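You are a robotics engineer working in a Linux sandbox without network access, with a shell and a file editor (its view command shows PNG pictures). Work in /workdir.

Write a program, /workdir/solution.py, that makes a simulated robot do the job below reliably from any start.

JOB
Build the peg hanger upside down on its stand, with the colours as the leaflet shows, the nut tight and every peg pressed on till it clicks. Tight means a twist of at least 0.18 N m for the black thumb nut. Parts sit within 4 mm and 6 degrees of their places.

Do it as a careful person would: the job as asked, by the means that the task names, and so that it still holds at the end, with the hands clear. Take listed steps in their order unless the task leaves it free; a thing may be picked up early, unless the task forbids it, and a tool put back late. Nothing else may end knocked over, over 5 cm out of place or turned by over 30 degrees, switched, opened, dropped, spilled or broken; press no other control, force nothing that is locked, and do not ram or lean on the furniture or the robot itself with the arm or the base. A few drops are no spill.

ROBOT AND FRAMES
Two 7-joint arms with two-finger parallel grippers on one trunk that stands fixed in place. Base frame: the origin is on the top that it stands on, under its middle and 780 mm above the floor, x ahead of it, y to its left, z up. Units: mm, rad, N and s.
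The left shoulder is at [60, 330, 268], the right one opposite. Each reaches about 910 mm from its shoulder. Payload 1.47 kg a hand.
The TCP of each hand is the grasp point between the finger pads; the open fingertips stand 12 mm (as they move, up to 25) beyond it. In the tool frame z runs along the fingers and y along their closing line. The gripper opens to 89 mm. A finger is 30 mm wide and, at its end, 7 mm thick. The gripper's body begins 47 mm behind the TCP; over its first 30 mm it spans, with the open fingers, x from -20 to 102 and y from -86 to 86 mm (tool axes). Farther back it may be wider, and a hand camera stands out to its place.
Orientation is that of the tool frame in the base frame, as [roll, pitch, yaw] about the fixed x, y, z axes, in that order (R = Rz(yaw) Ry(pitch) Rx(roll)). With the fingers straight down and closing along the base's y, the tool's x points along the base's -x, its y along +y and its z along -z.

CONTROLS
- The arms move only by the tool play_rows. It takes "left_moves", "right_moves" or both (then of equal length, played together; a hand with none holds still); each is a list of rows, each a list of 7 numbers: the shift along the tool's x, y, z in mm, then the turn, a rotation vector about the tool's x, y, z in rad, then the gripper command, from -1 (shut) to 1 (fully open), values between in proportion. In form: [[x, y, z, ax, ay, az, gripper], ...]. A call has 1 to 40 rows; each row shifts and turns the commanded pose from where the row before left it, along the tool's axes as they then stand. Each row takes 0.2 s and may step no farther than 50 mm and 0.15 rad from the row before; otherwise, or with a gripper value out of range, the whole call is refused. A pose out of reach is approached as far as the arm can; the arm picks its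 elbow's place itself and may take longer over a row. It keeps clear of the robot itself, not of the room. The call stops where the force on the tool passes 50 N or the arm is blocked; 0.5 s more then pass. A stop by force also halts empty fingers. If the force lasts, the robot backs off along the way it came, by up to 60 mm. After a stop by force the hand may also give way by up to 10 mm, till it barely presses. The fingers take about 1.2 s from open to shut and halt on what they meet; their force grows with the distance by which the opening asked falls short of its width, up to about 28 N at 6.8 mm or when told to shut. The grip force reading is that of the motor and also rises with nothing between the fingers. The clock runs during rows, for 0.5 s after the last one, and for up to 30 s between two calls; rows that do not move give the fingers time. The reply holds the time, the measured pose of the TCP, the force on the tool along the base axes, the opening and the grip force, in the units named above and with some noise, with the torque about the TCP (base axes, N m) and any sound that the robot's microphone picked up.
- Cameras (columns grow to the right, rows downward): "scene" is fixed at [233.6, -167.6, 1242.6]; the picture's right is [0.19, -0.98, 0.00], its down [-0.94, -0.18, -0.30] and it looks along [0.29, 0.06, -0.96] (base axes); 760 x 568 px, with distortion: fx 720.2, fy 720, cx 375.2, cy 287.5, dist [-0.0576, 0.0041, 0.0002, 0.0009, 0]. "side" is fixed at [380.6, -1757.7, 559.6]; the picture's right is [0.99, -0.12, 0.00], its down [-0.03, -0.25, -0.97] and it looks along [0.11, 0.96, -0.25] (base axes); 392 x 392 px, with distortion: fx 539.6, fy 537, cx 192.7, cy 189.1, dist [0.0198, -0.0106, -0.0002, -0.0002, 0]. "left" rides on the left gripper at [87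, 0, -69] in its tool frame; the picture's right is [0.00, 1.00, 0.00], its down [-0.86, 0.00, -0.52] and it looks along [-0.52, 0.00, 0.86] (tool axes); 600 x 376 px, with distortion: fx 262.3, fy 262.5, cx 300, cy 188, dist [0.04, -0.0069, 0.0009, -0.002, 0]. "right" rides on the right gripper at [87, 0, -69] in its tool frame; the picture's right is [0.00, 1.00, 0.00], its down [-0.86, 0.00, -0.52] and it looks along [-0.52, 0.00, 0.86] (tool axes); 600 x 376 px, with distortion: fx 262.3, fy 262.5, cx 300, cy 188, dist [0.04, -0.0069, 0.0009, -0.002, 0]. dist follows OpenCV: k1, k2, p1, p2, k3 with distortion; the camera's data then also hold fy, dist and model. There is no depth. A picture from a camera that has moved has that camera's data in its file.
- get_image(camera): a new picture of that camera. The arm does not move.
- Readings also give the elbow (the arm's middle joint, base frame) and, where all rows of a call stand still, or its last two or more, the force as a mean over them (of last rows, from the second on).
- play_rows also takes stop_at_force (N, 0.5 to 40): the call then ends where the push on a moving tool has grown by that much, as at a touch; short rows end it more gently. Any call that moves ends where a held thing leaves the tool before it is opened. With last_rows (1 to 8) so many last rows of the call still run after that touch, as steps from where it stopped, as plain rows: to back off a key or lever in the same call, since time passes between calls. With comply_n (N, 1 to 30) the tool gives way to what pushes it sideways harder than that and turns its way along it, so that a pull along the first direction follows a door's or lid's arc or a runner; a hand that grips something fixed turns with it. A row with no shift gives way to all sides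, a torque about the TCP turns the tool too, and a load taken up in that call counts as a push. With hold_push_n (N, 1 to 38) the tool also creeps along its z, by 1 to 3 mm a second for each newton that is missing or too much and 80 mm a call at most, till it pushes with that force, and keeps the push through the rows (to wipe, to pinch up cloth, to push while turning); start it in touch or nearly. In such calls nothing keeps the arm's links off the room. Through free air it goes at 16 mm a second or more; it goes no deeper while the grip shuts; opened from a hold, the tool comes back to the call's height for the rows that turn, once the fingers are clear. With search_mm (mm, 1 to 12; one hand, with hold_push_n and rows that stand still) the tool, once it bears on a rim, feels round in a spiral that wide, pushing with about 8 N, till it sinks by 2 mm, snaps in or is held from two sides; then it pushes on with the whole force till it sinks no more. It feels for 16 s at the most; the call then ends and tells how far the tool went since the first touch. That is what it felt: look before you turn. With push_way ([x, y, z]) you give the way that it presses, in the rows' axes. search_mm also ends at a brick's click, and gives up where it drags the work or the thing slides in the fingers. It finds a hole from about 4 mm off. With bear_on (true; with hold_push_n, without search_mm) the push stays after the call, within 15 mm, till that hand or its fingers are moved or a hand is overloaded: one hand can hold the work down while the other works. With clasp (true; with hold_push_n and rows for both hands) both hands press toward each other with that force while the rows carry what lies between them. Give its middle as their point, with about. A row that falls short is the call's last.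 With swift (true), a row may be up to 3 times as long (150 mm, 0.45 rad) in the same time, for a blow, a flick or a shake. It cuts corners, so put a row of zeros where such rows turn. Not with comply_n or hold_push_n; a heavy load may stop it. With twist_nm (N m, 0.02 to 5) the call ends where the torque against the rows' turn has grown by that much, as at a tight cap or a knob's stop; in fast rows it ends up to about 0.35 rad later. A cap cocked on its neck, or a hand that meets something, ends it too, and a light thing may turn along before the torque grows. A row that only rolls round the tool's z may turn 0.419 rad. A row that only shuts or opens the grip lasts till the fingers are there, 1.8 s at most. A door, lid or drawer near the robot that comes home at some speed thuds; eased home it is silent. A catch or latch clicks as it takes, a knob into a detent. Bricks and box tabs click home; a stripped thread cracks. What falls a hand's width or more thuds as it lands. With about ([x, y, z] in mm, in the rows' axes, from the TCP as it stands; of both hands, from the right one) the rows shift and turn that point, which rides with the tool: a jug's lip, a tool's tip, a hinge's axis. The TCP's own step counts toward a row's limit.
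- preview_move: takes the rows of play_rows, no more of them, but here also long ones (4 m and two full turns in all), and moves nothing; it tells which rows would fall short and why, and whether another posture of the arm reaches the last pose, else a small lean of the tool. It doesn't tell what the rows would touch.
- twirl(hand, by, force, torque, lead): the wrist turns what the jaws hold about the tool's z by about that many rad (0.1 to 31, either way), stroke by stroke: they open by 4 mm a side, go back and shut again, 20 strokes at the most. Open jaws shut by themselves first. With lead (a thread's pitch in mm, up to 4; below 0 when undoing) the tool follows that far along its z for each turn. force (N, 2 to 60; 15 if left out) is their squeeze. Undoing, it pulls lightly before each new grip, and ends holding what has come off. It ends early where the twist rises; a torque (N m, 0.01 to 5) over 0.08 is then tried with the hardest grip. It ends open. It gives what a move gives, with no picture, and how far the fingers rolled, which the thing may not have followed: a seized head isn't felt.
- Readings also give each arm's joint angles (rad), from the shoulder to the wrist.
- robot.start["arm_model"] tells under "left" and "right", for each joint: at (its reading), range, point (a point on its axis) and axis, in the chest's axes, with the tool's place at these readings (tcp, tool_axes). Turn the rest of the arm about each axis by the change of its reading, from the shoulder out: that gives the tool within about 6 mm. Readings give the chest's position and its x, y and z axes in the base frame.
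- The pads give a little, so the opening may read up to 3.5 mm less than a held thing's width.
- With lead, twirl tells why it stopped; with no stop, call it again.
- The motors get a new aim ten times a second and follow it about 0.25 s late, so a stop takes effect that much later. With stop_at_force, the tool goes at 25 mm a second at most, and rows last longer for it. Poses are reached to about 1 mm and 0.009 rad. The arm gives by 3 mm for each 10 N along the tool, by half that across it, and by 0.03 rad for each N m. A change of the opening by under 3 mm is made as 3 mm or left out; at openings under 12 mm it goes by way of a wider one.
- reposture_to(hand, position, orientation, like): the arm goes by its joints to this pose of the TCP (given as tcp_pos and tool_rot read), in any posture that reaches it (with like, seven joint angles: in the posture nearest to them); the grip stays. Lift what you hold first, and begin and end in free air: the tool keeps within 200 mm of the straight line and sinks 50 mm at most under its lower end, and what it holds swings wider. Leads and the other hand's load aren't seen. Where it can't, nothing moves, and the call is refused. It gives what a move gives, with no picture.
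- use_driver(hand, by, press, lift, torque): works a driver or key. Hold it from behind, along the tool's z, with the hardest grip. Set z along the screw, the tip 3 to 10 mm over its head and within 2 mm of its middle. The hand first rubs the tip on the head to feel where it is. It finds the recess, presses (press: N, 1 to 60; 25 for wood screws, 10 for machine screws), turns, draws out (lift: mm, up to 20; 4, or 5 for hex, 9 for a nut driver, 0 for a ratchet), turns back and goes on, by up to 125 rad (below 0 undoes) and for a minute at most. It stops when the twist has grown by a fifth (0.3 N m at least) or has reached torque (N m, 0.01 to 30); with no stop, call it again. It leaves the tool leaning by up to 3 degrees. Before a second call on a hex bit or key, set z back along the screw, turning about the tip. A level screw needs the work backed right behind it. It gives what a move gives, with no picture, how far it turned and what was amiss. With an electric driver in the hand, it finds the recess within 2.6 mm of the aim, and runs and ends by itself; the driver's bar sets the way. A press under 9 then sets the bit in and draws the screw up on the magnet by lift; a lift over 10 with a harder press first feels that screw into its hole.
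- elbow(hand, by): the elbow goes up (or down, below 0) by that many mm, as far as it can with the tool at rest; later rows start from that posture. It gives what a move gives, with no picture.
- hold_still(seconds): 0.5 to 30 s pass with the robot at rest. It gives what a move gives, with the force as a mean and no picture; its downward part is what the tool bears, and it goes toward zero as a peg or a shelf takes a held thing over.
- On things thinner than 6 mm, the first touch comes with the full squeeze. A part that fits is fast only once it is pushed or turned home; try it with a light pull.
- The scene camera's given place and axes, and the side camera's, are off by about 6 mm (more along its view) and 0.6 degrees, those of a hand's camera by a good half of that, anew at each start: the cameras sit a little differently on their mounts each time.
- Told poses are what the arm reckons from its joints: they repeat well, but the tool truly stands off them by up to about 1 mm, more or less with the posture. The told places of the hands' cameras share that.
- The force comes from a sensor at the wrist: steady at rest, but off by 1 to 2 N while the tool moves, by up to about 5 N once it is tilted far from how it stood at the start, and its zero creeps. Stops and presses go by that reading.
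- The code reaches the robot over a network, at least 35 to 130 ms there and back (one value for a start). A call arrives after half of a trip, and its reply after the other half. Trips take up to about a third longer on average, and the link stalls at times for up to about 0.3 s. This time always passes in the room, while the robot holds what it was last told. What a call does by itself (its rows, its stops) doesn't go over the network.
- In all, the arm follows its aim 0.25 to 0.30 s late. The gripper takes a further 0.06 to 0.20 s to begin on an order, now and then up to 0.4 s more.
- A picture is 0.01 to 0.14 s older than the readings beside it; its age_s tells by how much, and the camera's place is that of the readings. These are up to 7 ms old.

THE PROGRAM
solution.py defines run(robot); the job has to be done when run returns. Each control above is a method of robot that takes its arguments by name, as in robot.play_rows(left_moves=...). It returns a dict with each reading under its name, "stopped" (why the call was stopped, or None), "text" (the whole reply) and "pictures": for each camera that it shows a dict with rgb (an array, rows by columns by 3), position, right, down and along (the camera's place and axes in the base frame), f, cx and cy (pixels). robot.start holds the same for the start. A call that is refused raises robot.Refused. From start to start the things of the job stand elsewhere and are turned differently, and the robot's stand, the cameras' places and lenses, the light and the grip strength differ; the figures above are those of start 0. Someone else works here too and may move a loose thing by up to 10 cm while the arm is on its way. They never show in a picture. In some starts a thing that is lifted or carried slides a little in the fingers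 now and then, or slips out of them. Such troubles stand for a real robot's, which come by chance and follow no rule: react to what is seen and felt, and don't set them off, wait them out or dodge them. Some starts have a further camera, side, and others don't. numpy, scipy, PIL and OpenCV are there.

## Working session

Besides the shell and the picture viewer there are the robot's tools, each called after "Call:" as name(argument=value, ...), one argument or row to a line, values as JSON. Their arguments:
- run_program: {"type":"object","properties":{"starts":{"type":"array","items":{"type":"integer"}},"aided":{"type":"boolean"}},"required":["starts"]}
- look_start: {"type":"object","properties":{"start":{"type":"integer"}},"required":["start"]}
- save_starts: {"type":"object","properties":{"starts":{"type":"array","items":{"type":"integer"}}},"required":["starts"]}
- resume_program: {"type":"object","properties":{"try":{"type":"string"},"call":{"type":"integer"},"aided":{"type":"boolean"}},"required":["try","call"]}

Start 0 reads:
time: 0.0
left_tcp_pos: [358.0, 597.3, 369.8]
left_tool_rot: [-3.141, 0.0, 3.138]
left_ft_force: [0.0, 0.0, 0.0]
left_wrist_torque: [0.0, 0.0, 0.0]
left_grip_width: 89.0
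left_grasp_force: 0.0
left_joint angles: [-0.625, -0.255, -0.091, 1.899, -0.023, 1.496, 2.428]
left_elbow: [38.3, 319.8, 565.2]
right_tcp_pos: [433.6, -329.4, 369.9]
right_tool_rot: [-3.141, 0.002, -3.142]
right_ft_force: [0.0, 0.0, 0.0]
right_wrist_torque: [0.0, 0.0, 0.0]
right_grip_width: 89.0
right_grasp_force: 0.1
right_joint angles: [1.319, -0.702, -0.874, 1.944, -0.524, 1.676, -2.623]
right_elbow: [58.1, -497.8, 513.1]
chest position: [0.0, 0.0, 268.1]
chest axes: [[1.0, 0.0, 0.0], [0.0, 1.0, 0.0], [0.0, 0.0, 1.0]]
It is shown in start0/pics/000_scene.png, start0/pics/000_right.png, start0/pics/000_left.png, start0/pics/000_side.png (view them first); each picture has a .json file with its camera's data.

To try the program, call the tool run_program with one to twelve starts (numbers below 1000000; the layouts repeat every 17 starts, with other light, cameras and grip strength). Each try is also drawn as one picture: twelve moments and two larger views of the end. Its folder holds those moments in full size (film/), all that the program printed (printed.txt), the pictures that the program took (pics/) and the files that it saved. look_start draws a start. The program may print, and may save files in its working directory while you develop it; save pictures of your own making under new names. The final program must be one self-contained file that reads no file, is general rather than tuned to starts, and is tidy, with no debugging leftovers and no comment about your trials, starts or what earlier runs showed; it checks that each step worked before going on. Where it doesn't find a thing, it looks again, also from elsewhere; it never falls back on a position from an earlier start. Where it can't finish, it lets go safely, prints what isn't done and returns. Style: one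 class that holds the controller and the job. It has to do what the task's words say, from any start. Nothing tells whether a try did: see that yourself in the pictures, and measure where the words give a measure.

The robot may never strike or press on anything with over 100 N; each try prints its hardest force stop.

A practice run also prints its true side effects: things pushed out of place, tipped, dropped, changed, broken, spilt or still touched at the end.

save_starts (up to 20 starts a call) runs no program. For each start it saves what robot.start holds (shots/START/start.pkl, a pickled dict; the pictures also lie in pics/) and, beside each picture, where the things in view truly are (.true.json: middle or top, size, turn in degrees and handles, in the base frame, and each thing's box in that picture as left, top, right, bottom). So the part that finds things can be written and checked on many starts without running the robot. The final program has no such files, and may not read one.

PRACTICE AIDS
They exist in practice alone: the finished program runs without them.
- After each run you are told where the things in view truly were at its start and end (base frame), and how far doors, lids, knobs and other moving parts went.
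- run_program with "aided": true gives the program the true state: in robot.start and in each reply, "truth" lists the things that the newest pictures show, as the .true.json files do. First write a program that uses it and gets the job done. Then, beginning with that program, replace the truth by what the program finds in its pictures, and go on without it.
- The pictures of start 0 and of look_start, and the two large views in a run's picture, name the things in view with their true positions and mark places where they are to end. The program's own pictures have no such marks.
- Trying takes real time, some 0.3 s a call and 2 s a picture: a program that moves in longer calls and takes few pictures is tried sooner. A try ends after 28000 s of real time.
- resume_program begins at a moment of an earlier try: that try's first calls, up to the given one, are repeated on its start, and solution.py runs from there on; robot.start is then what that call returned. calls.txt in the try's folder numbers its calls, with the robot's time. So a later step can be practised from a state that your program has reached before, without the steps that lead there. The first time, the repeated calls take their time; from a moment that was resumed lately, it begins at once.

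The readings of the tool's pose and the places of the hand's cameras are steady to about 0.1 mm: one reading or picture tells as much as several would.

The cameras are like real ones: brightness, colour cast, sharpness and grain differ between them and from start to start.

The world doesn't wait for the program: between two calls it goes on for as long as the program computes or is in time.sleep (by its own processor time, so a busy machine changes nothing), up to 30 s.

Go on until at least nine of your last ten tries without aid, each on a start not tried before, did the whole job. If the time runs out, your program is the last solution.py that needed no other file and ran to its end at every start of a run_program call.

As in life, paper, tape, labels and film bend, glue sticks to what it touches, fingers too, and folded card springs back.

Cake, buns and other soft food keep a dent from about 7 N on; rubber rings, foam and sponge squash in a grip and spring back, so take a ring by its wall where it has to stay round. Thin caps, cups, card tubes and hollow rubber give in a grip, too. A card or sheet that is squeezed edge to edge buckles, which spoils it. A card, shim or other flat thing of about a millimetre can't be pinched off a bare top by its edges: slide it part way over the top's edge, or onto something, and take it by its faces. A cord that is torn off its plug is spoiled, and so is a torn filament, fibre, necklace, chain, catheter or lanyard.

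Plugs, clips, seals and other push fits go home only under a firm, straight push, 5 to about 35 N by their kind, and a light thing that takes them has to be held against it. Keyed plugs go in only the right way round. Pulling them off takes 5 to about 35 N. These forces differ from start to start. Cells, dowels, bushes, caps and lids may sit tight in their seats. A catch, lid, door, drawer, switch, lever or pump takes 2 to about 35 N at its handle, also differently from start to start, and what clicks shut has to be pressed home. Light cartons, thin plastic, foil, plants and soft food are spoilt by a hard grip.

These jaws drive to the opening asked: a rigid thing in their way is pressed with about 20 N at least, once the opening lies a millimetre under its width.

```bash
cd /workdir; ls -laR . | head -50; for f in start0/pics/*.json; do echo $f; cat $f; echo; done; nproc; free -g; python3 -V
```

```text
.:
total 16
drwxr-xr-x  4 agent agent 4096 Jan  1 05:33 .
drwxr-xr-x 22 root  root  4096 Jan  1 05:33 ..
drwxr-xr-x  2 agent agent 4096 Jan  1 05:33 pics
drwxr-xr-x  3 agent agent 4096 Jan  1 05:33 start0

./pics:
total 8
drwxr-xr-x 2 agent agent 4096 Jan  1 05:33 .
drwxr-xr-x 4 agent agent 4096 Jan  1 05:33 ..

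./start0:
total 12
drwxr-xr-x 3 agent agent 4096 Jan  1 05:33 .
drwxr-xr-x 4 agent agent 4096 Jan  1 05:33 ..
drwxr-xr-x 2 agent agent 4096 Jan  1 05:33 pics

./start0/pics:
total 1652
drwxr-xr-x 2 agent agent   4096 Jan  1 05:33 .
drwxr-xr-x 3 agent agent   4096 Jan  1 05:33 ..
-rw-r--r-- 1 agent agent    268 Jan  1  1970 000_left.json
-rw-r--r-- 1 agent agent 378318 Jan  1  1970 000_left.png
-rw-r--r-- 1 agent agent    268 Jan  1  1970 000_right.json
-rw-r--r-- 1 agent agent 383249 Jan  1  1970 000_right.png
-rw-r--r-- 1 agent agent    272 Jan  1  1970 000_scene.json
-rw-r--r-- 1 agent agent 654596 Jan  1  1970 000_scene.png
-rw-r--r-- 1 agent agent    277 Jan  1  1970 000_side.json
-rw-r--r-- 1 agent agent 244647 Jan  1  1970 000_side.png
start0/pics/000_left.json
{"position": [271.2, 597.0, 439.8], "right": [0.003, 1.0, 0.0011], "down": [0.8564, -0.0032, 0.5163], "along": [0.5163, -0.0007, -0.8564], "f": 262.3, "cx": 300.0, "cy": 188.0, "fy": 262.5, "dist": [0.04, -0.0069, 0.0009, -0.002, 0], "model": "radial", "age_s": 0.037}
start0/pics/000_right.json
{"position": [346.5, -329.4, 438.8], "right": [-0.0, 1.0, -0.0001], "down": [0.8558, 0.0001, 0.5175], "along": [0.5175, -0.0001, -0.8558], "f": 262.3, "cx": 300.0, "cy": 188.0, "fy": 262.5, "dist": [0.04, -0.0069, 0.0009, -0.002, 0], "model": "radial", "age_s": 0.026}
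start0/pics/000_scene.json
{"position": [233.6, -167.6, 1242.6], "right": [0.1929, -0.9812, 0.0], "down": [-0.9374, -0.1843, -0.2955], "along": [0.29, 0.057, -0.9553], "f": 720.2, "cx": 375.2, "cy": 287.5, "fy": 720.0, "dist": [-0.0576, 0.0041, 0.0002, 0.0009, 0], "model": "radial", "age_s": 0.038}
start0/pics/000_side.json
{"position": [380.6, -1757.7, 559.6], "right": [0.9931, -0.1176, 0.0], "down": [-0.0292, -0.2467, -0.9687], "along": [0.1139, 0.9619, -0.2484], "f": 539.6, "cx": 192.7, "cy": 189.1, "fy": 537.0, "dist": [0.0198, -0.0106, -0.0002, -0.0002, 0], "model": "radial", "age_s": 0.043}
2
               total        used        free      shared  buff/cache   available
Mem:               3           0           3           0           0           3
Swap:              0           0           0
Python 3.13.15
```

View /workdir/start0/pics/000_scene.png

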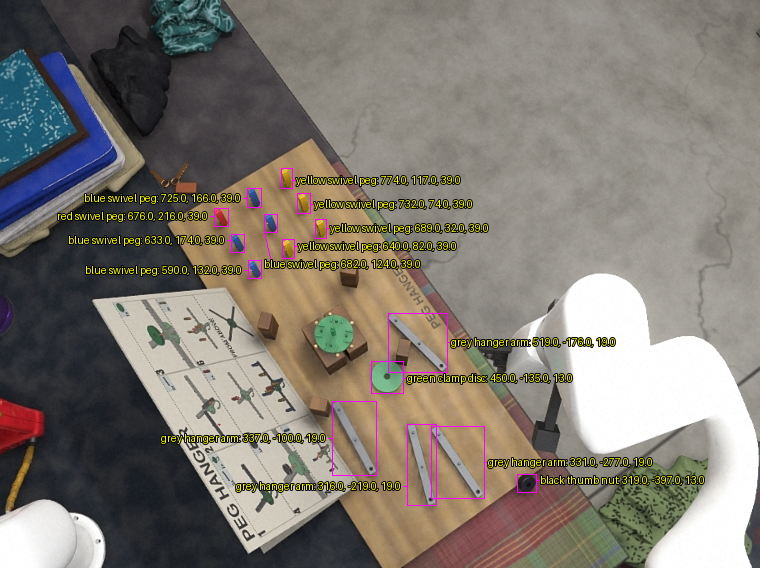

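View /workdir/start0/pics/000_right.png

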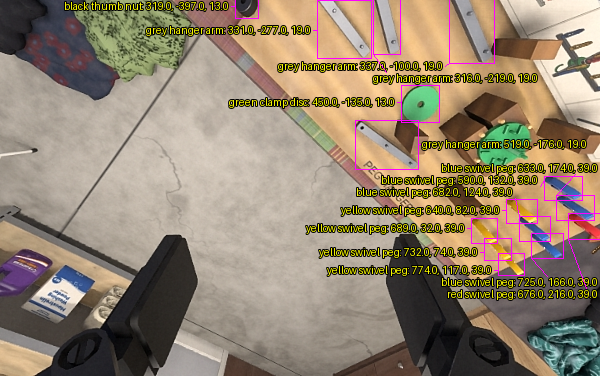

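View /workdir/start0/pics/000_left.png

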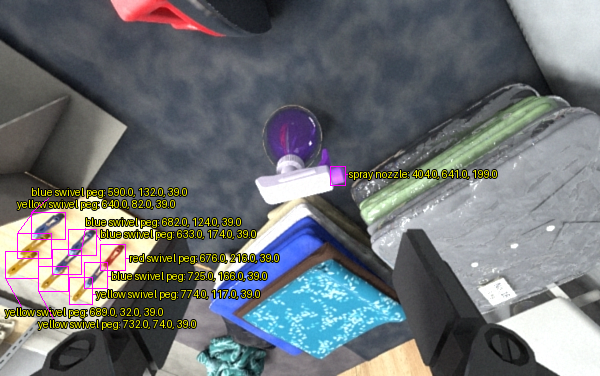

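View /workdir/start0/pics/000_side.png

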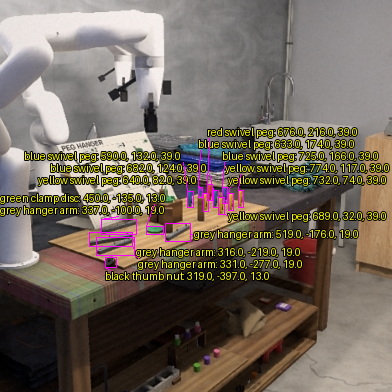

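Call:
save_starts(
  starts=[0,1,2,3,4,5,6,7,8,9,10,11,12,13,14,15,16],
)

```text
shots/0: start.pkl, pics/000_scene.true.json, pics/000_right.true.json, pics/000_left.true.json, pics/000_side.true.json
shots/1: start.pkl, pics/000_scene.true.json, pics/000_right.true.json, pics/000_left.true.json, pics/000_side.true.json
shots/2: start.pkl, pics/000_scene.true.json, pics/000_right.true.json, pics/000_left.true.json, pics/000_side.true.json
shots/3: start.pkl, pics/000_scene.true.json, pics/000_right.true.json, pics/000_left.true.json, pics/000_side.true.json
shots/4: start.pkl, pics/000_scene.true.json, pics/000_right.true.json, pics/000_left.true.json, pics/000_side.true.json
shots/5: start.pkl, pics/000_scene.true.json, pics/000_right.true.json, pics/000_left.true.json, pics/000_side.true.json
shots/6: start.pkl, pics/000_scene.true.json, pics/000_right.true.json, pics/000_left.true.json, pics/000_side.true.json
shots/7: start.pkl, pics/000_scene.true.json, pics/000_right.true.json, pics/000_left.true.json, pics/000_side.true.json
shots/8: start.pkl, pics/000_scene.true.json, pics/000_right.true.json, pics/000_left.true.json, pics/000_side.true.json
shots/9: start.pkl, pics/000_scene.true.json, pics/000_right.true.json, pics/000_left.true.json, pics/000_side.true.json
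shots/10: start.pkl, pics/000_scene.true.json, pics/000_right.true.json, pics/000_left.true.json, pics/000_side.true.json
shots/11: start.pkl, pics/000_scene.true.json, pics/000_right.true.json, pics/000_left.true.json, pics/000_side.true.json
shots/12: start.pkl, pics/000_scene.true.json, pics/000_right.true.json, pics/000_left.true.json, pics/000_side.true.json
shots/13: start.pkl, pics/000_scene.true.json, pics/000_right.true.json, pics/000_left.true.json, pics/000_side.true.json
shots/14: start.pkl, pics/000_scene.true.json, pics/000_right.true.json, pics/000_left.true.json, pics/000_side.true.json
shots/15: start.pkl, pics/000_scene.true.json, pics/000_right.true.json, pics/000_left.true.json, pics/000_side.true.json
shots/16: start.pkl, pics/000_scene.true.json, pics/000_right.true.json, pics/000_left.true.json, pics/000_side.true.json
```

```bash
cd /workdir; ls; ls shots/0 shots/0/pics; cat shots/0/pics/*scene*.true.json; pip list 2>/dev/null
```

```text
pics
shots
start0
shots/0:
pics
start.pkl

shots/0/pics:
000_left.json
000_left.png
000_left.true.json
000_right.json
000_right.png
000_right.true.json
000_scene.json
000_scene.png
000_scene.true.json
000_side.json
000_side.png
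000_side.true.json
{"time_s": 0.0, "things": [{"name": "grey hanger arm", "centre": [337.0, -100.0, 19.0], "size": [135.0, 14.0, 20.0], "yaw": 40.0, "tilt": 0, "foot_top_z": [9.0, 29.0], "box": [332, 401, 376, 475]}, {"name": "grey hanger arm", "centre": [316.0, -219.0, 19.0], "size": [135.0, 14.0, 20.0], "yaw": 25.0, "tilt": 0, "foot_top_z": [9.0, 29.0], "box": [407, 424, 436, 505]}, {"name": "grey hanger arm", "centre": [331.0, -277.0, 19.0], "size": [135.0, 14.0, 20.0], "yaw": 45.0, "tilt": 0, "foot_top_z": [9.0, 29.0], "box": [431, 426, 484, 498]}, {"name": "grey hanger arm", "centre": [519.0, -176.0, 19.0], "size": [135.0, 14.0, 20.0], "yaw": 55.0, "tilt": 0, "foot_top_z": [9.0, 29.0], "box": [388, 313, 447, 372]}, {"name": "green clamp disc", "centre": [450.0, -135.0, 13.0], "size": [56.0, 56.0, 8.0], "yaw": -34.0, "tilt": 0, "foot_top_z": [9.0, 17.0], "box": [371, 361, 403, 393]}, {"name": "black thumb nut", "centre": [319.0, -397.0, 13.0], "size": [28.0, 28.0, 13.0], "yaw": -112.0, "tilt": 39, "foot_top_z": [-3.0, 30.0], "box": [517, 474, 536, 492]}, {"name": "yellow swivel peg", "centre": [689.0, 32.0, 39.0], "size": [15.0, 13.0, 60.0], "yaw": 45.0, "tilt": 0, "foot_top_z": [9.0, 69.0], "box": [315, 219, 326, 238]}, {"name": "yellow swivel peg", "centre": [732.0, 74.0, 39.0], "size": [15.0, 13.0, 60.0], "yaw": 44.0, "tilt": 0, "foot_top_z": [9.0, 69.0], "box": [297, 193, 310, 213]}, {"name": "yellow swivel peg", "centre": [774.0, 117.0, 39.0], "size": [15.0, 13.0, 60.0], "yaw": 44.0, "tilt": 0, "foot_top_z": [9.0, 69.0], "box": [281, 168, 292, 188]}, {"name": "yellow swivel peg", "centre": [640.0, 82.0, 39.0], "size": [15.0, 13.0, 60.0], "yaw": 45.0, "tilt": 0, "foot_top_z": [9.0, 69.0], "box": [282, 239, 294, 258]}, {"name": "blue swivel peg", "centre": [682.0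, 124.0, 39.0], "size": [15.0, 13.0, 60.0], "yaw": 45.0, "tilt": 0, "foot_top_z": [9.0, 69.0], "box": [264, 214, 277, 232]}, {"name": "blue swivel peg", "centre": [725.0, 166.0, 39.0], "size": [15.0, 13.0, 60.0], "yaw": 44.0, "tilt": 0, "foot_top_z": [9.0, 69.0], "box": [247, 188, 261, 207]}, {"name": "blue swivel peg", "centre": [590.0, 132.0, 39.0], "size": [15.0, 13.0, 60.0], "yaw": 45.0, "tilt": 0, "foot_top_z": [9.0, 69.0], "box": [248, 260, 261, 278]}, {"name": "blue swivel peg", "centre": [633.0, 174.0, 39.0], "size": [15.0, 13.0, 60.0], "yaw": 45.0, "tilt": 0, "foot_top_z": [9.0, 69.0], "box": [231, 234, 244, 252]}, {"name": "red swivel peg", "centre": [676.0, 216.0, 39.0], "size": [15.0, 13.0, 60.0], "yaw": 45.0, "tilt": 0, "foot_top_z": [9.0, 69.0], "box": [214, 208, 228, 226]}, {"name": "spray nozzle", "centre": [404.0, 641.0, 199.0], "handles": [[404.0, 641.0, 199.0]], "moves": "turns", "axis": [-0.29, 0.96, 0.0], "pivot": [405.0, 634.0, 199.0], "now": 90.0, "shut_open": [0.0, 90.0]}]}
```

```bash
cd /workdir; python3 -c "
import numpy, scipy, cv2, PIL; print(numpy.__version__, scipy.__version__, cv2.__version__, PIL.__version__)
import pickle
s=pickle.load(open('shots/0/start.pkl','rb'))
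for k,v in s.items():
    if k=='pictures':
        for c,p in v.items(): print(c,{a:(b.shape if a=='rgb' else b) for a,b in p.items()})
    else: print(k,v)
"
python3 -c "
import cv2, numpy as np
ims=[cv2.imread(f'/workdir/shots/{i}/pics/000_scene.png') for i in range(17)]
print([i.shape for i in ims])
for k in range(0,17,4):
    g=ims[k:k+4]
    while len(g)<4: g.append(np.zeros_like(ims[0]))
    g=[cv2.resize(x,(760,568)) for x in g]
    cv2.imwrite(f'/workdir/pics/m{k//4}.png',np.vstack([np.hstack(g[:2]),np.hstack(g[2:])]))
im=ims[0][270:568,80:400]
cv2.imwrite('/workdir/pics/z.png',cv2.resize(im,None,fx=4,fy=4,interpolation=cv2.INTER_CUBIC))
"; python3 -c "import matplotlib; print('mpl')"; python3 -c "import sklearn"; python3 -c "import torch"; python3 -c "import skimage"; which gcc g++
```

```text
2.3.5 1.16.1 4.12.0 12.3.0
stopped None
text time: 0.0
left_tcp_pos: [358.0, 597.3, 369.8]
left_tool_rot: [-3.141, 0.0, 3.138]
left_ft_force: [0.0, 0.0, 0.0]
left_wrist_torque: [0.0, 0.0, 0.0]
left_grip_width: 89.0
left_grasp_force: 0.0
left_joint angles: [-0.625, -0.255, -0.091, 1.899, -0.023, 1.496, 2.428]
left_elbow: [38.3, 319.8, 565.2]
right_tcp_pos: [433.6, -329.4, 369.9]
right_tool_rot: [-3.141, 0.002, -3.142]
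right_ft_force: [0.0, 0.0, 0.0]
right_wrist_torque: [0.0, 0.0, 0.0]
right_grip_width: 89.0
right_grasp_force: 0.1
right_joint angles: [1.319, -0.702, -0.874, 1.944, -0.524, 1.676, -2.623]
right_elbow: [58.1, -497.8, 513.1]
chest position: [0.0, 0.0, 268.1]
chest axes: [[1.0, 0.0, 0.0], [0.0, 1.0, 0.0], [0.0, 0.0, 1.0]]
time 0.0
left_tcp_pos [358.0, 597.3, 369.8]
left_tool_rot [-3.141, 0.0, 3.138]
left_ft_force [0.0, 0.0, 0.0]
left_wrist_torque [0.0, 0.0, 0.0]
left_grip_width 89.0
left_grasp_force 0.0
left_joint angles [-0.625, -0.255, -0.091, 1.899, -0.023, 1.496, 2.428]
left_elbow [38.3, 319.8, 565.2]
right_tcp_pos [433.6, -329.4, 369.9]
right_tool_rot [-3.141, 0.002, -3.142]
right_ft_force [0.0, 0.0, 0.0]
right_wrist_torque [0.0, 0.0, 0.0]
right_grip_width 89.0
right_grasp_force 0.1
right_joint angles [1.319, -0.702, -0.874, 1.944, -0.524, 1.676, -2.623]
right_elbow [58.1, -497.8, 513.1]
chest position [0.0, 0.0, 268.1]
chest axes [[1.0, 0.0, 0.0], [0.0, 1.0, 0.0], [0.0, 0.0, 1.0]]
scene {'position': array([ 233.6, -167.6, 1242.6]), 'right': array([ 0.1929, -0.9812,  0.    ]), 'down': array([-0.9374, -0.1843, -0.2955]), 'along': array([ 0.29  ,  0.057 , -0.9553]), 'f': 720.2, 'cx': 375.2, 'cy': 287.5, 'fy': 720.0, 'dist': array([-0.0576,  0.0041,  0.0002,  0.0009,  0.    ]), 'model': 'radial', 'age_s': 0.038, 'rgb': (568, 760, 3)}
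right {'position': array([ 346.5, -329.4,  438.8]), 'right': array([-0.e+00,  1.e+00, -1.e-04]), 'down': array([8.558e-01, 1.000e-04, 5.175e-01]), 'along': array([ 5.175e-01, -1.000e-04, -8.558e-01]), 'f': 262.3, 'cx': 300.0, 'cy': 188.0, 'fy': 262.5, 'dist': array([ 0.04  , -0.0069,  0.0009, -0.002 ,  0.    ]), 'model': 'radial', 'age_s': 0.026, 'rgb': (376, 600, 3)}
left {'position': array([271.2, 597. , 439.8]), 'right': array([0.003 , 1.    , 0.0011]), 'down': array([ 0.8564, -0.0032,  0.5163]), 'along': array([ 5.163e-01, -7.000e-04, -8.564e-01]), 'f': 262.3, 'cx': 300.0, 'cy': 188.0, 'fy': 262.5, 'dist': array([ 0.04  , -0.0069,  0.0009, -0.002 ,  0.    ]), 'model': 'radial', 'age_s': 0.037, 'rgb': (376, 600, 3)}
side {'position': array([  380.6, -1757.7,   559.6]), 'right': array([ 0.9931, -0.1176,  0.    ]), 'down': array([-0.0292, -0.2467, -0.9687]), 'along': array([ 0.1139,  0.9619, -0.2484]), 'f': 539.6, 'cx': 192.7, 'cy': 189.1, 'fy': 537.0, 'dist': array([ 0.0198, -0.0106, -0.0002, -0.0002,  0.    ]), 'model': 'radial', 'age_s': 0.043, 'rgb': (392, 392, 3)}
arm_model {'left': {'at': [-0.62465, -0.25552, -0.08988, 1.89944, -0.02304, 1.49662, 2.42845], 'range': [[-3.05433, 3.05433], [-2.02458, 2.05949], [-3.05433, 3.05433], [-0.05236, 3.15905], [-3.05433, 3.05433], [-1.65806, 3.10669], [-3.05433, 3.05433]], 'point': [[60.0, 330.0, 0.0], [60.0, 330.0, 0.0], [-0.1, 286.7, 283.5], [38.2, 320.1, 296.7], [300.4, 547.8, 348.6], [300.4, 547.8, 348.6], [358.0, 597.4, 251.7]], 'axis': [[0.0, 0.0, -1.0], [-0.5848, 0.8111, 0.0], [0.2051, 0.1479, -0.9675], [-0.653, 0.757, -0.0227], [-0.7563, -0.6501, 0.074], [-0.6518, 0.7584, 0.0003], [0.0, -0.0003, 1.0]], 'slides': [False, False, False, False, False, False, False], 'tcp': [358.0, 597.4, 101.9], 'tool_axes': [[-1.0, 0.0032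, 0.0], [0.0032, 1.0, 0.0003], [0.0, 0.0003, -1.0]]}, 'right': {'at': [1.31982, -0.70215, -0.87511, 1.94499, -0.52342, 1.67621, -2.62358], 'range': [[-3.05433, 3.05433], [-2.02458, 2.05949], [-3.05433, 3.05433], [-0.05236, 3.15905], [-3.05433, 3.05433], [-1.65806, 3.10669], [-3.05433, 3.05433]], 'point': [[60.0, -330.0, 0.0], [60.0, -330.0, 0.0], [13.0, -513.3, 223.7], [58.4, -498.4, 245.5], [367.2, -366.9, 348.6], [367.2, -366.9, 348.6], [433.4, -329.3, 251.7]], 'axis': [[0.0, 0.0, 1.0], [-0.9687, 0.2483, 0.0], [-0.1604, -0.6256, 0.7635], [-0.4753, 0.7269, 0.4958], [0.8638, 0.4925, 0.1061], [-0.4951, 0.8688, -0.0015], [0.0015, -0.0009, -1.0]], 'slides': [False, False, False, False, False, False, False], 'tcp': [433.6, -329.4, 101.9], 'tool_axes': [[-1.0, 0.0001, -0.0015], [0.0001, 1.0, -0.0009], [0.0015, -0.0009, -1.0]]}}
[(568, 760, 3), (568, 760, 3), (568, 760, 3), (568, 760, 3), (568, 760, 3), (568, 760, 3), (568, 760, 3), (568, 760, 3), (568, 760, 3), (568, 760, 3), (568, 760, 3), (568, 760, 3), (568, 760, 3), (568, 760, 3), (568, 760, 3), (568, 760, 3), (568, 760, 3)]Traceback (most recent call last):
  File "<string>", line 1, in <module>
    import matplotlib; print('mpl')
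    ^^^^^^^^^^^^^^^^^
ModuleNotFoundError: No module named 'matplotlib'
Traceback (most recent call last):
  File "<string>", line 1, in <module>
    import sklearn
ModuleNotFoundError: No module named 'sklearn'
Traceback (most recent call last):
  File "<string>", line 1, in <module>
    import torch
ModuleNotFoundError: No module named 'torch'
Traceback (most recent call last):
  File "<string>", line 1, in <module>
    import skimage
ModuleNotFoundError: No module named 'skimage'
which: no gcc in (/usr/local/sbin:/usr/local/bin:/usr/sbin:/usr/bin:/sbin:/bin)
which: no g++ in (/usr/local/sbin:/usr/local/bin:/usr/sbin:/usr/bin:/sbin:/bin)
```

View /workdir/pics/m0.png

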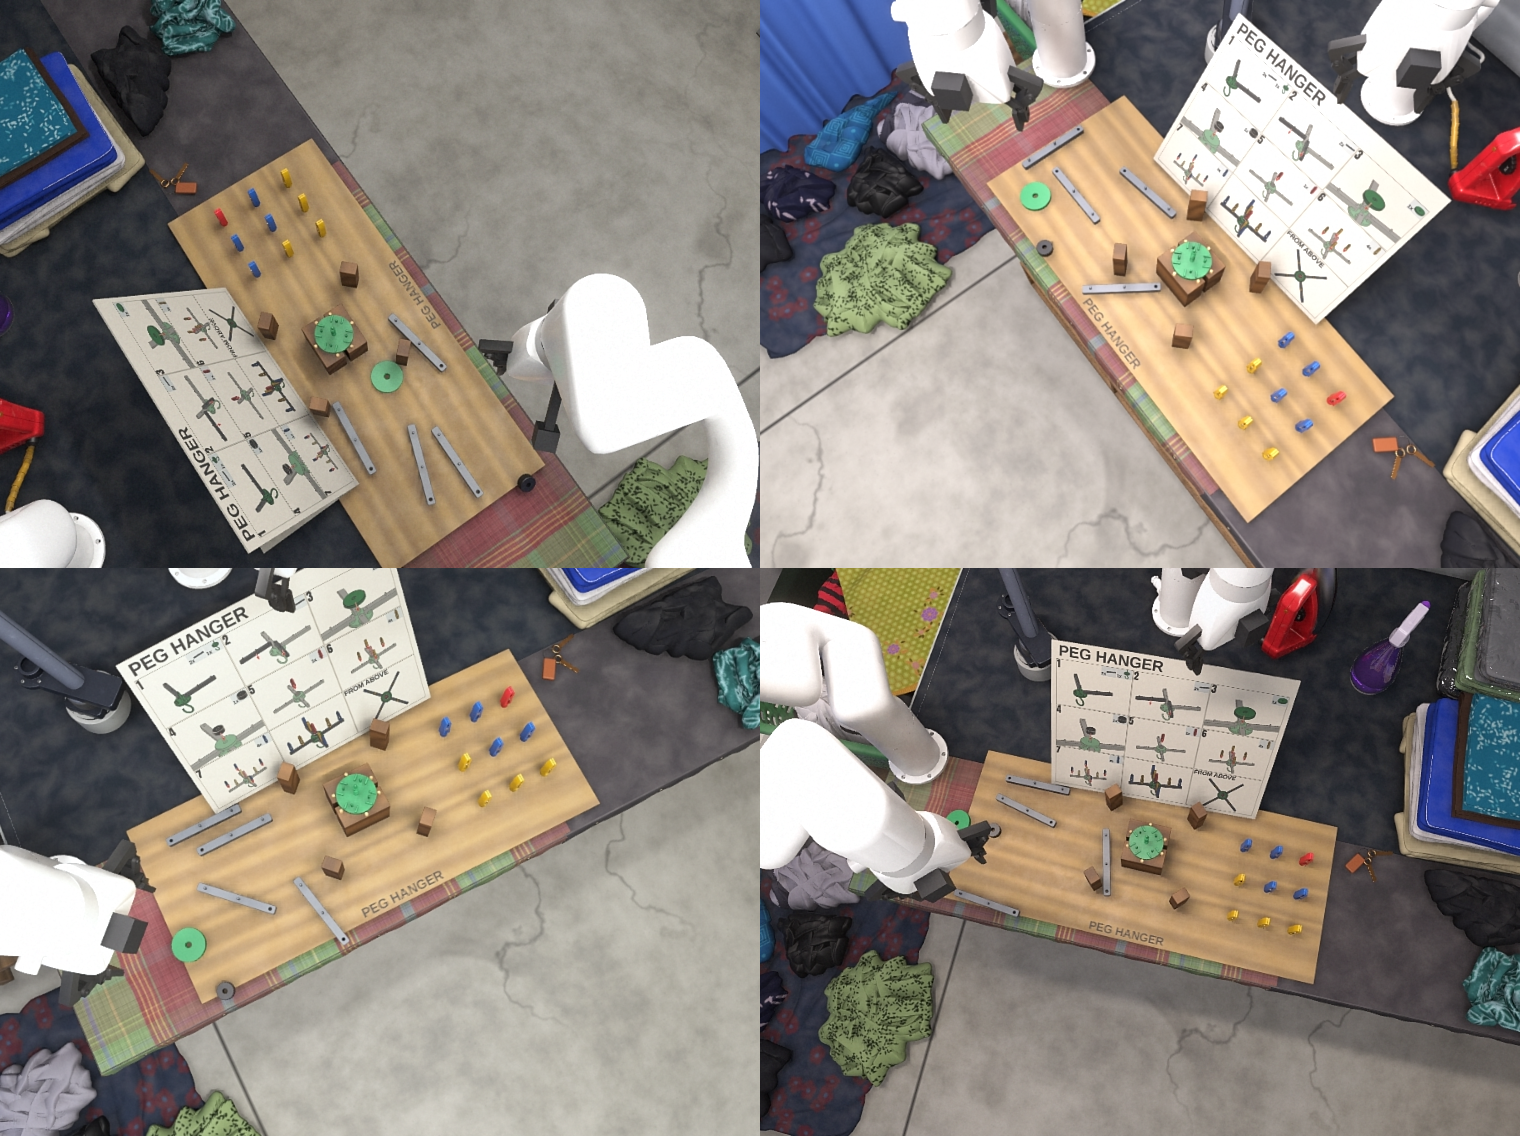

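View /workdir/pics/z.png

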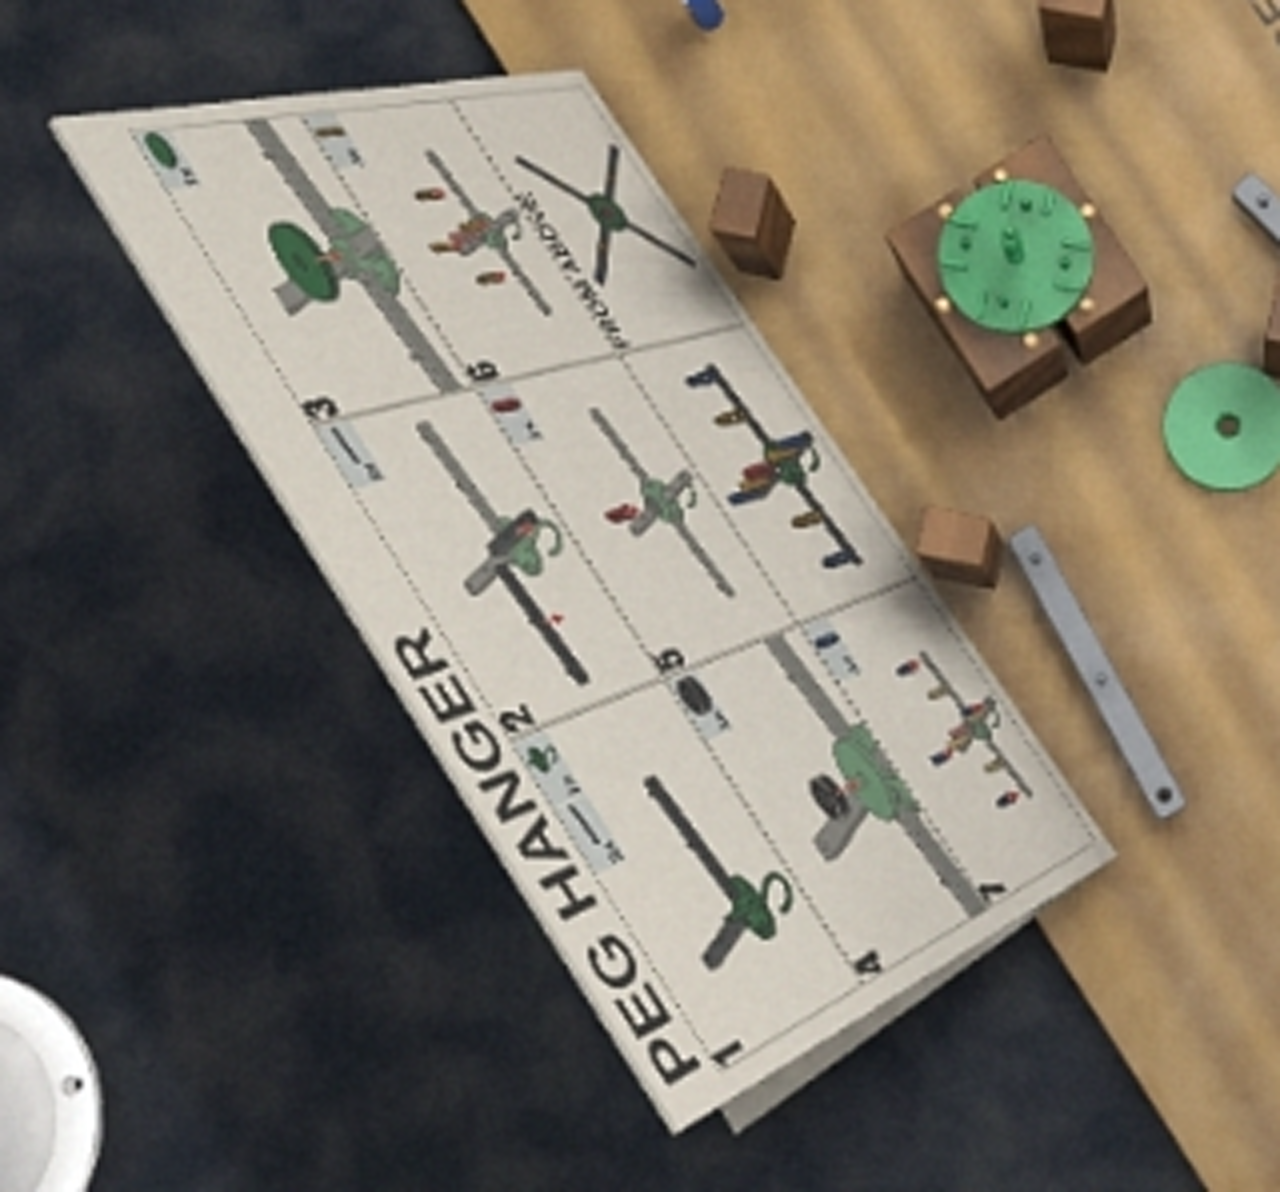

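View /workdir/pics/m1.png

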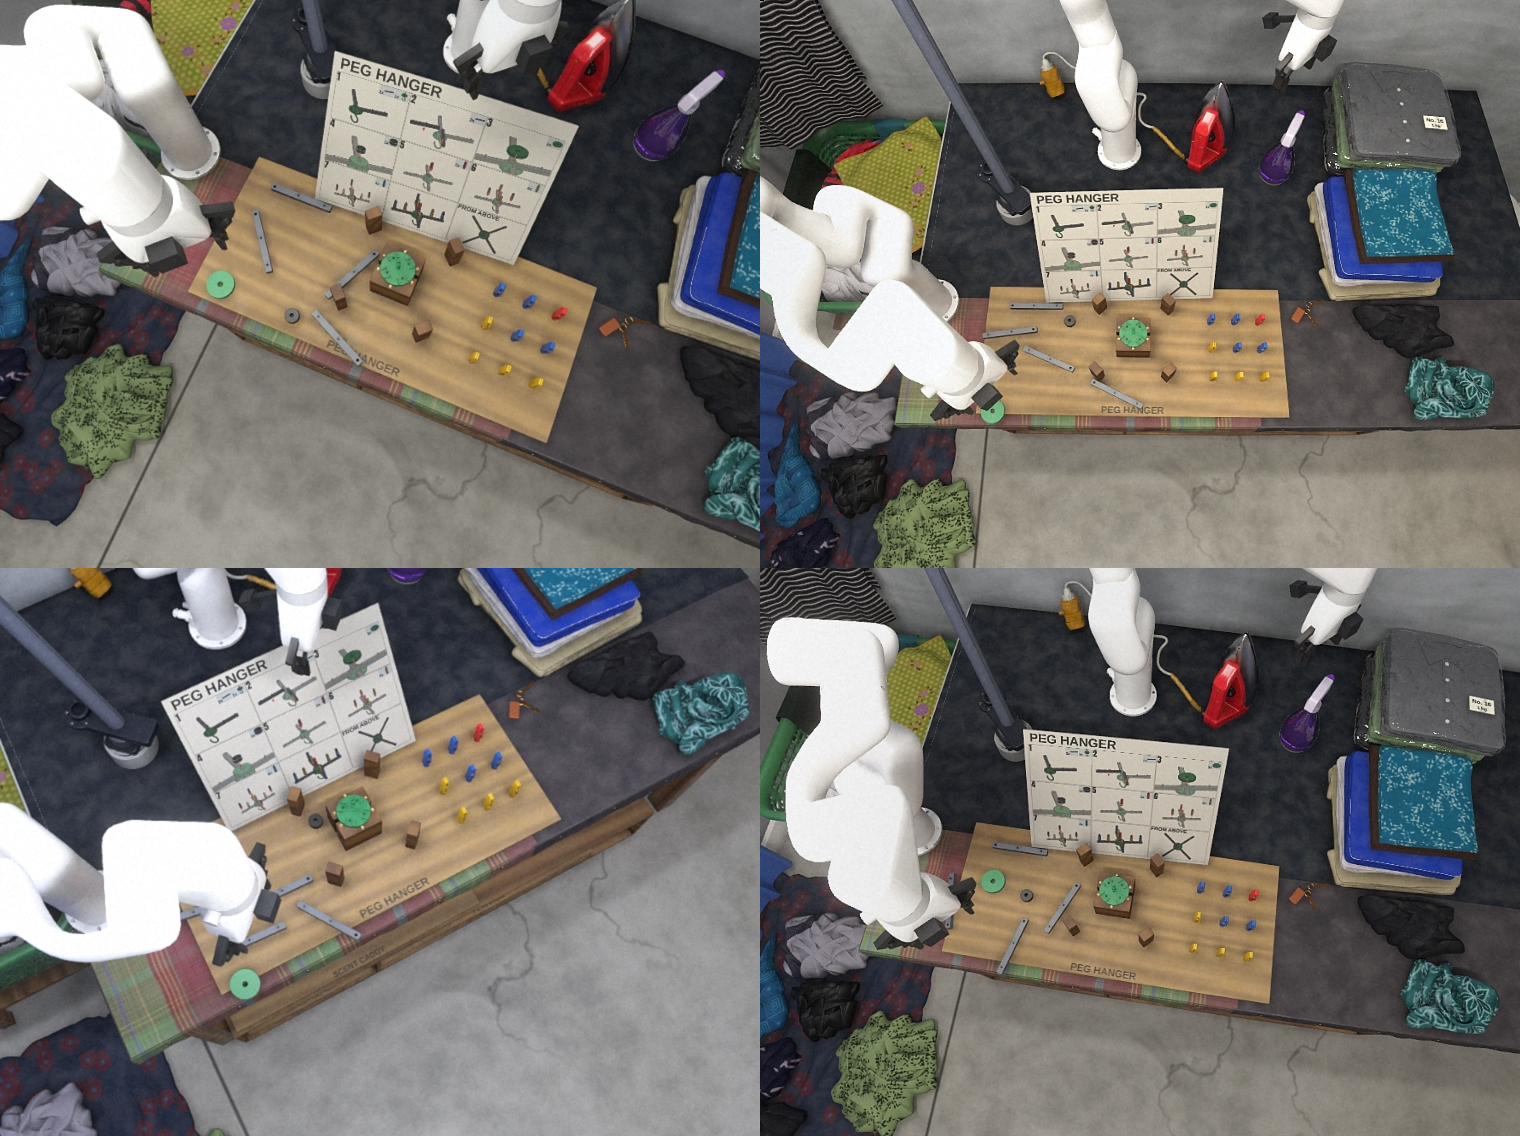

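View /workdir/pics/m2.png

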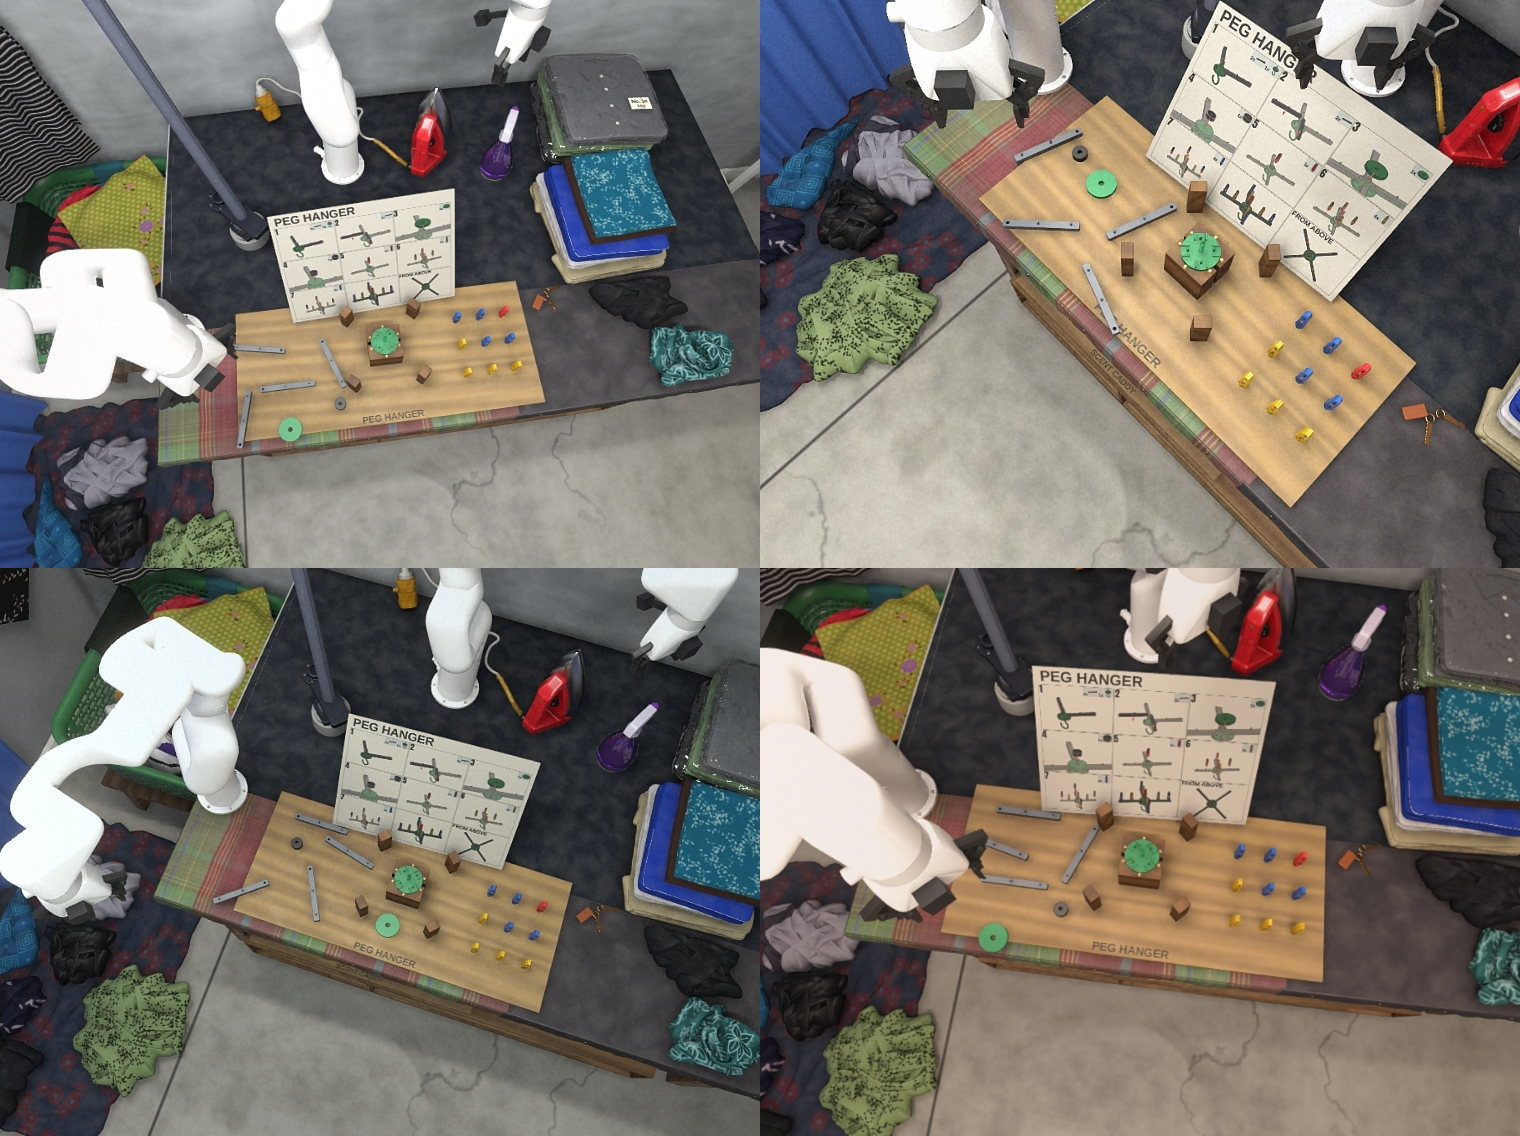

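View /workdir/pics/m3.png

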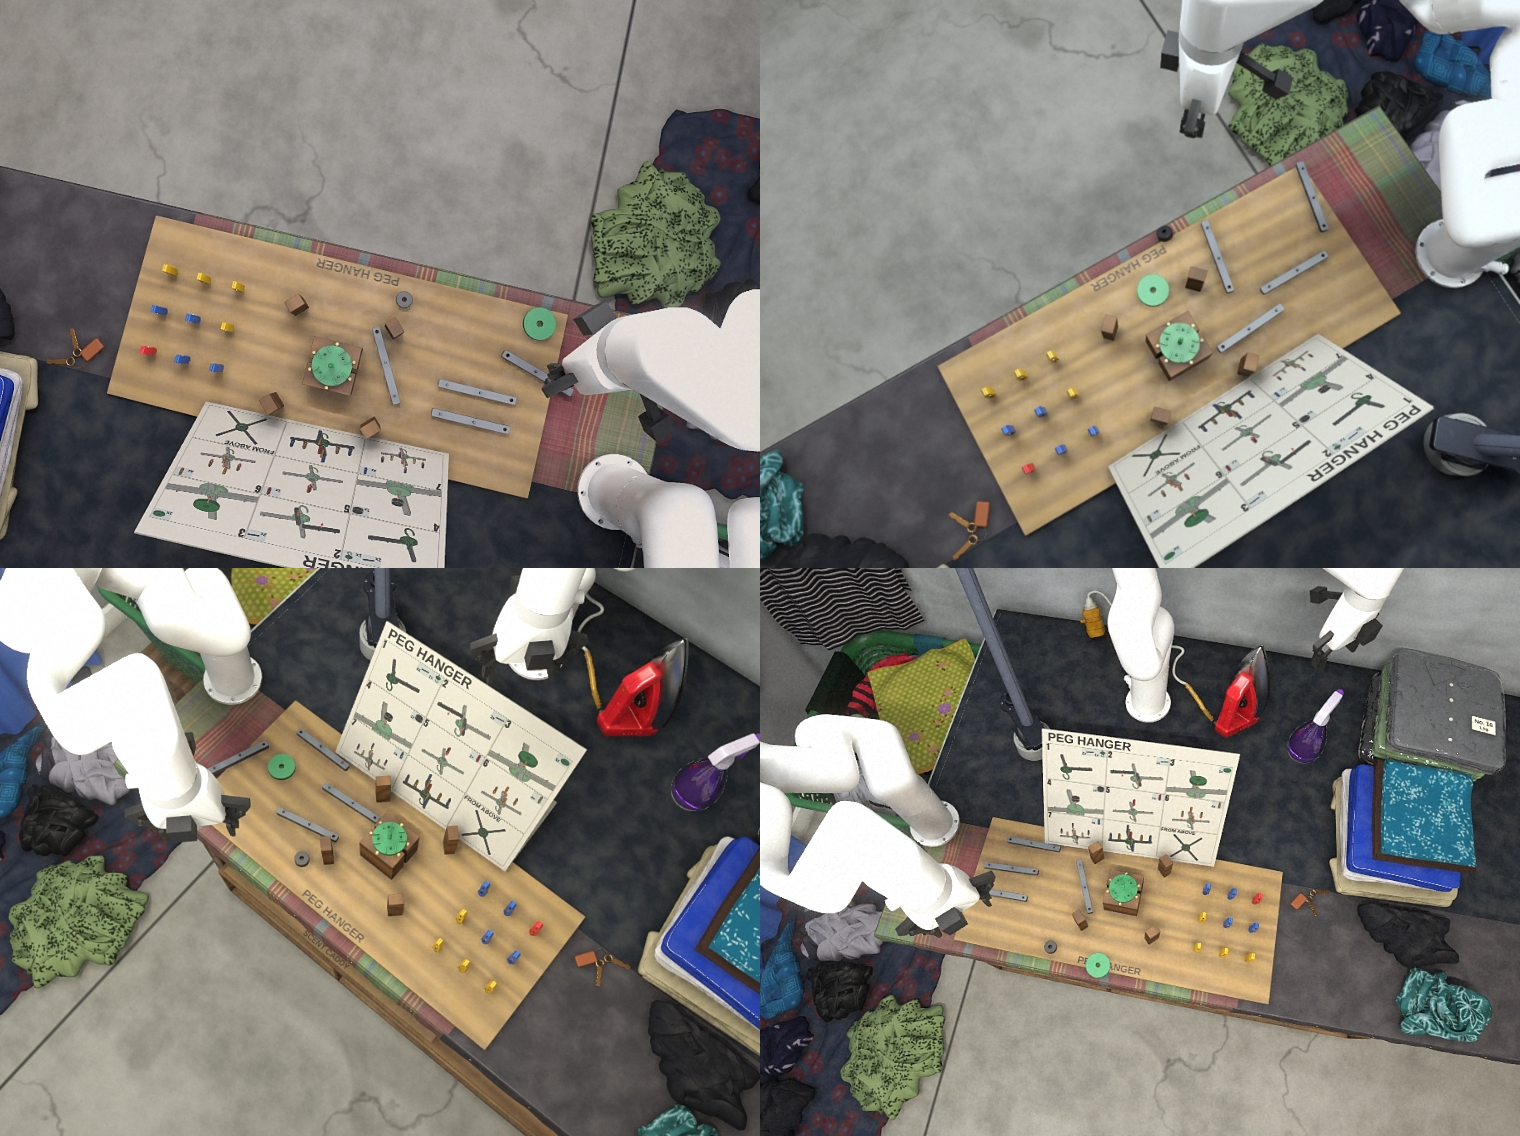

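```bash
cd /workdir; python3 -c "
import json,pickle,glob
for i in range(17):
    s=pickle.load(open(f'shots/{i}/start.pkl','rb'))
    print('==',i,s['left_tcp_pos'],s['right_tcp_pos'],s['right_tool_rot'],s['chest position'],s['scene']['position'],s['scene']['along'],s['scene']['f'], s['side']['position'])
    T={}
    for f in glob.glob(f'shots/{i}/pics/*.true.json'):
        for t in json.load(open(f))['things']:
            T[(t['name'],tuple(t['centre']))]=t
    for k in sorted(T):
        t=T[k]
        if 'peg' in t['name'] and 'red' not in t['name'] and t['tilt']==0: continue
        print('  ',t['name'],t['centre'],t.get('size'),t.get('yaw'),t.get('tilt'))
"
```

```text
Traceback (most recent call last):
  File "<string>", line 5, in <module>
    print('==',i,s['left_tcp_pos'],s['right_tcp_pos'],s['right_tool_rot'],s['chest position'],s['scene']['position'],s['scene']['along'],s['scene']['f'], s['side']['position'])
                                                                                              ~^^^^^^^^^
KeyError: 'scene'
```

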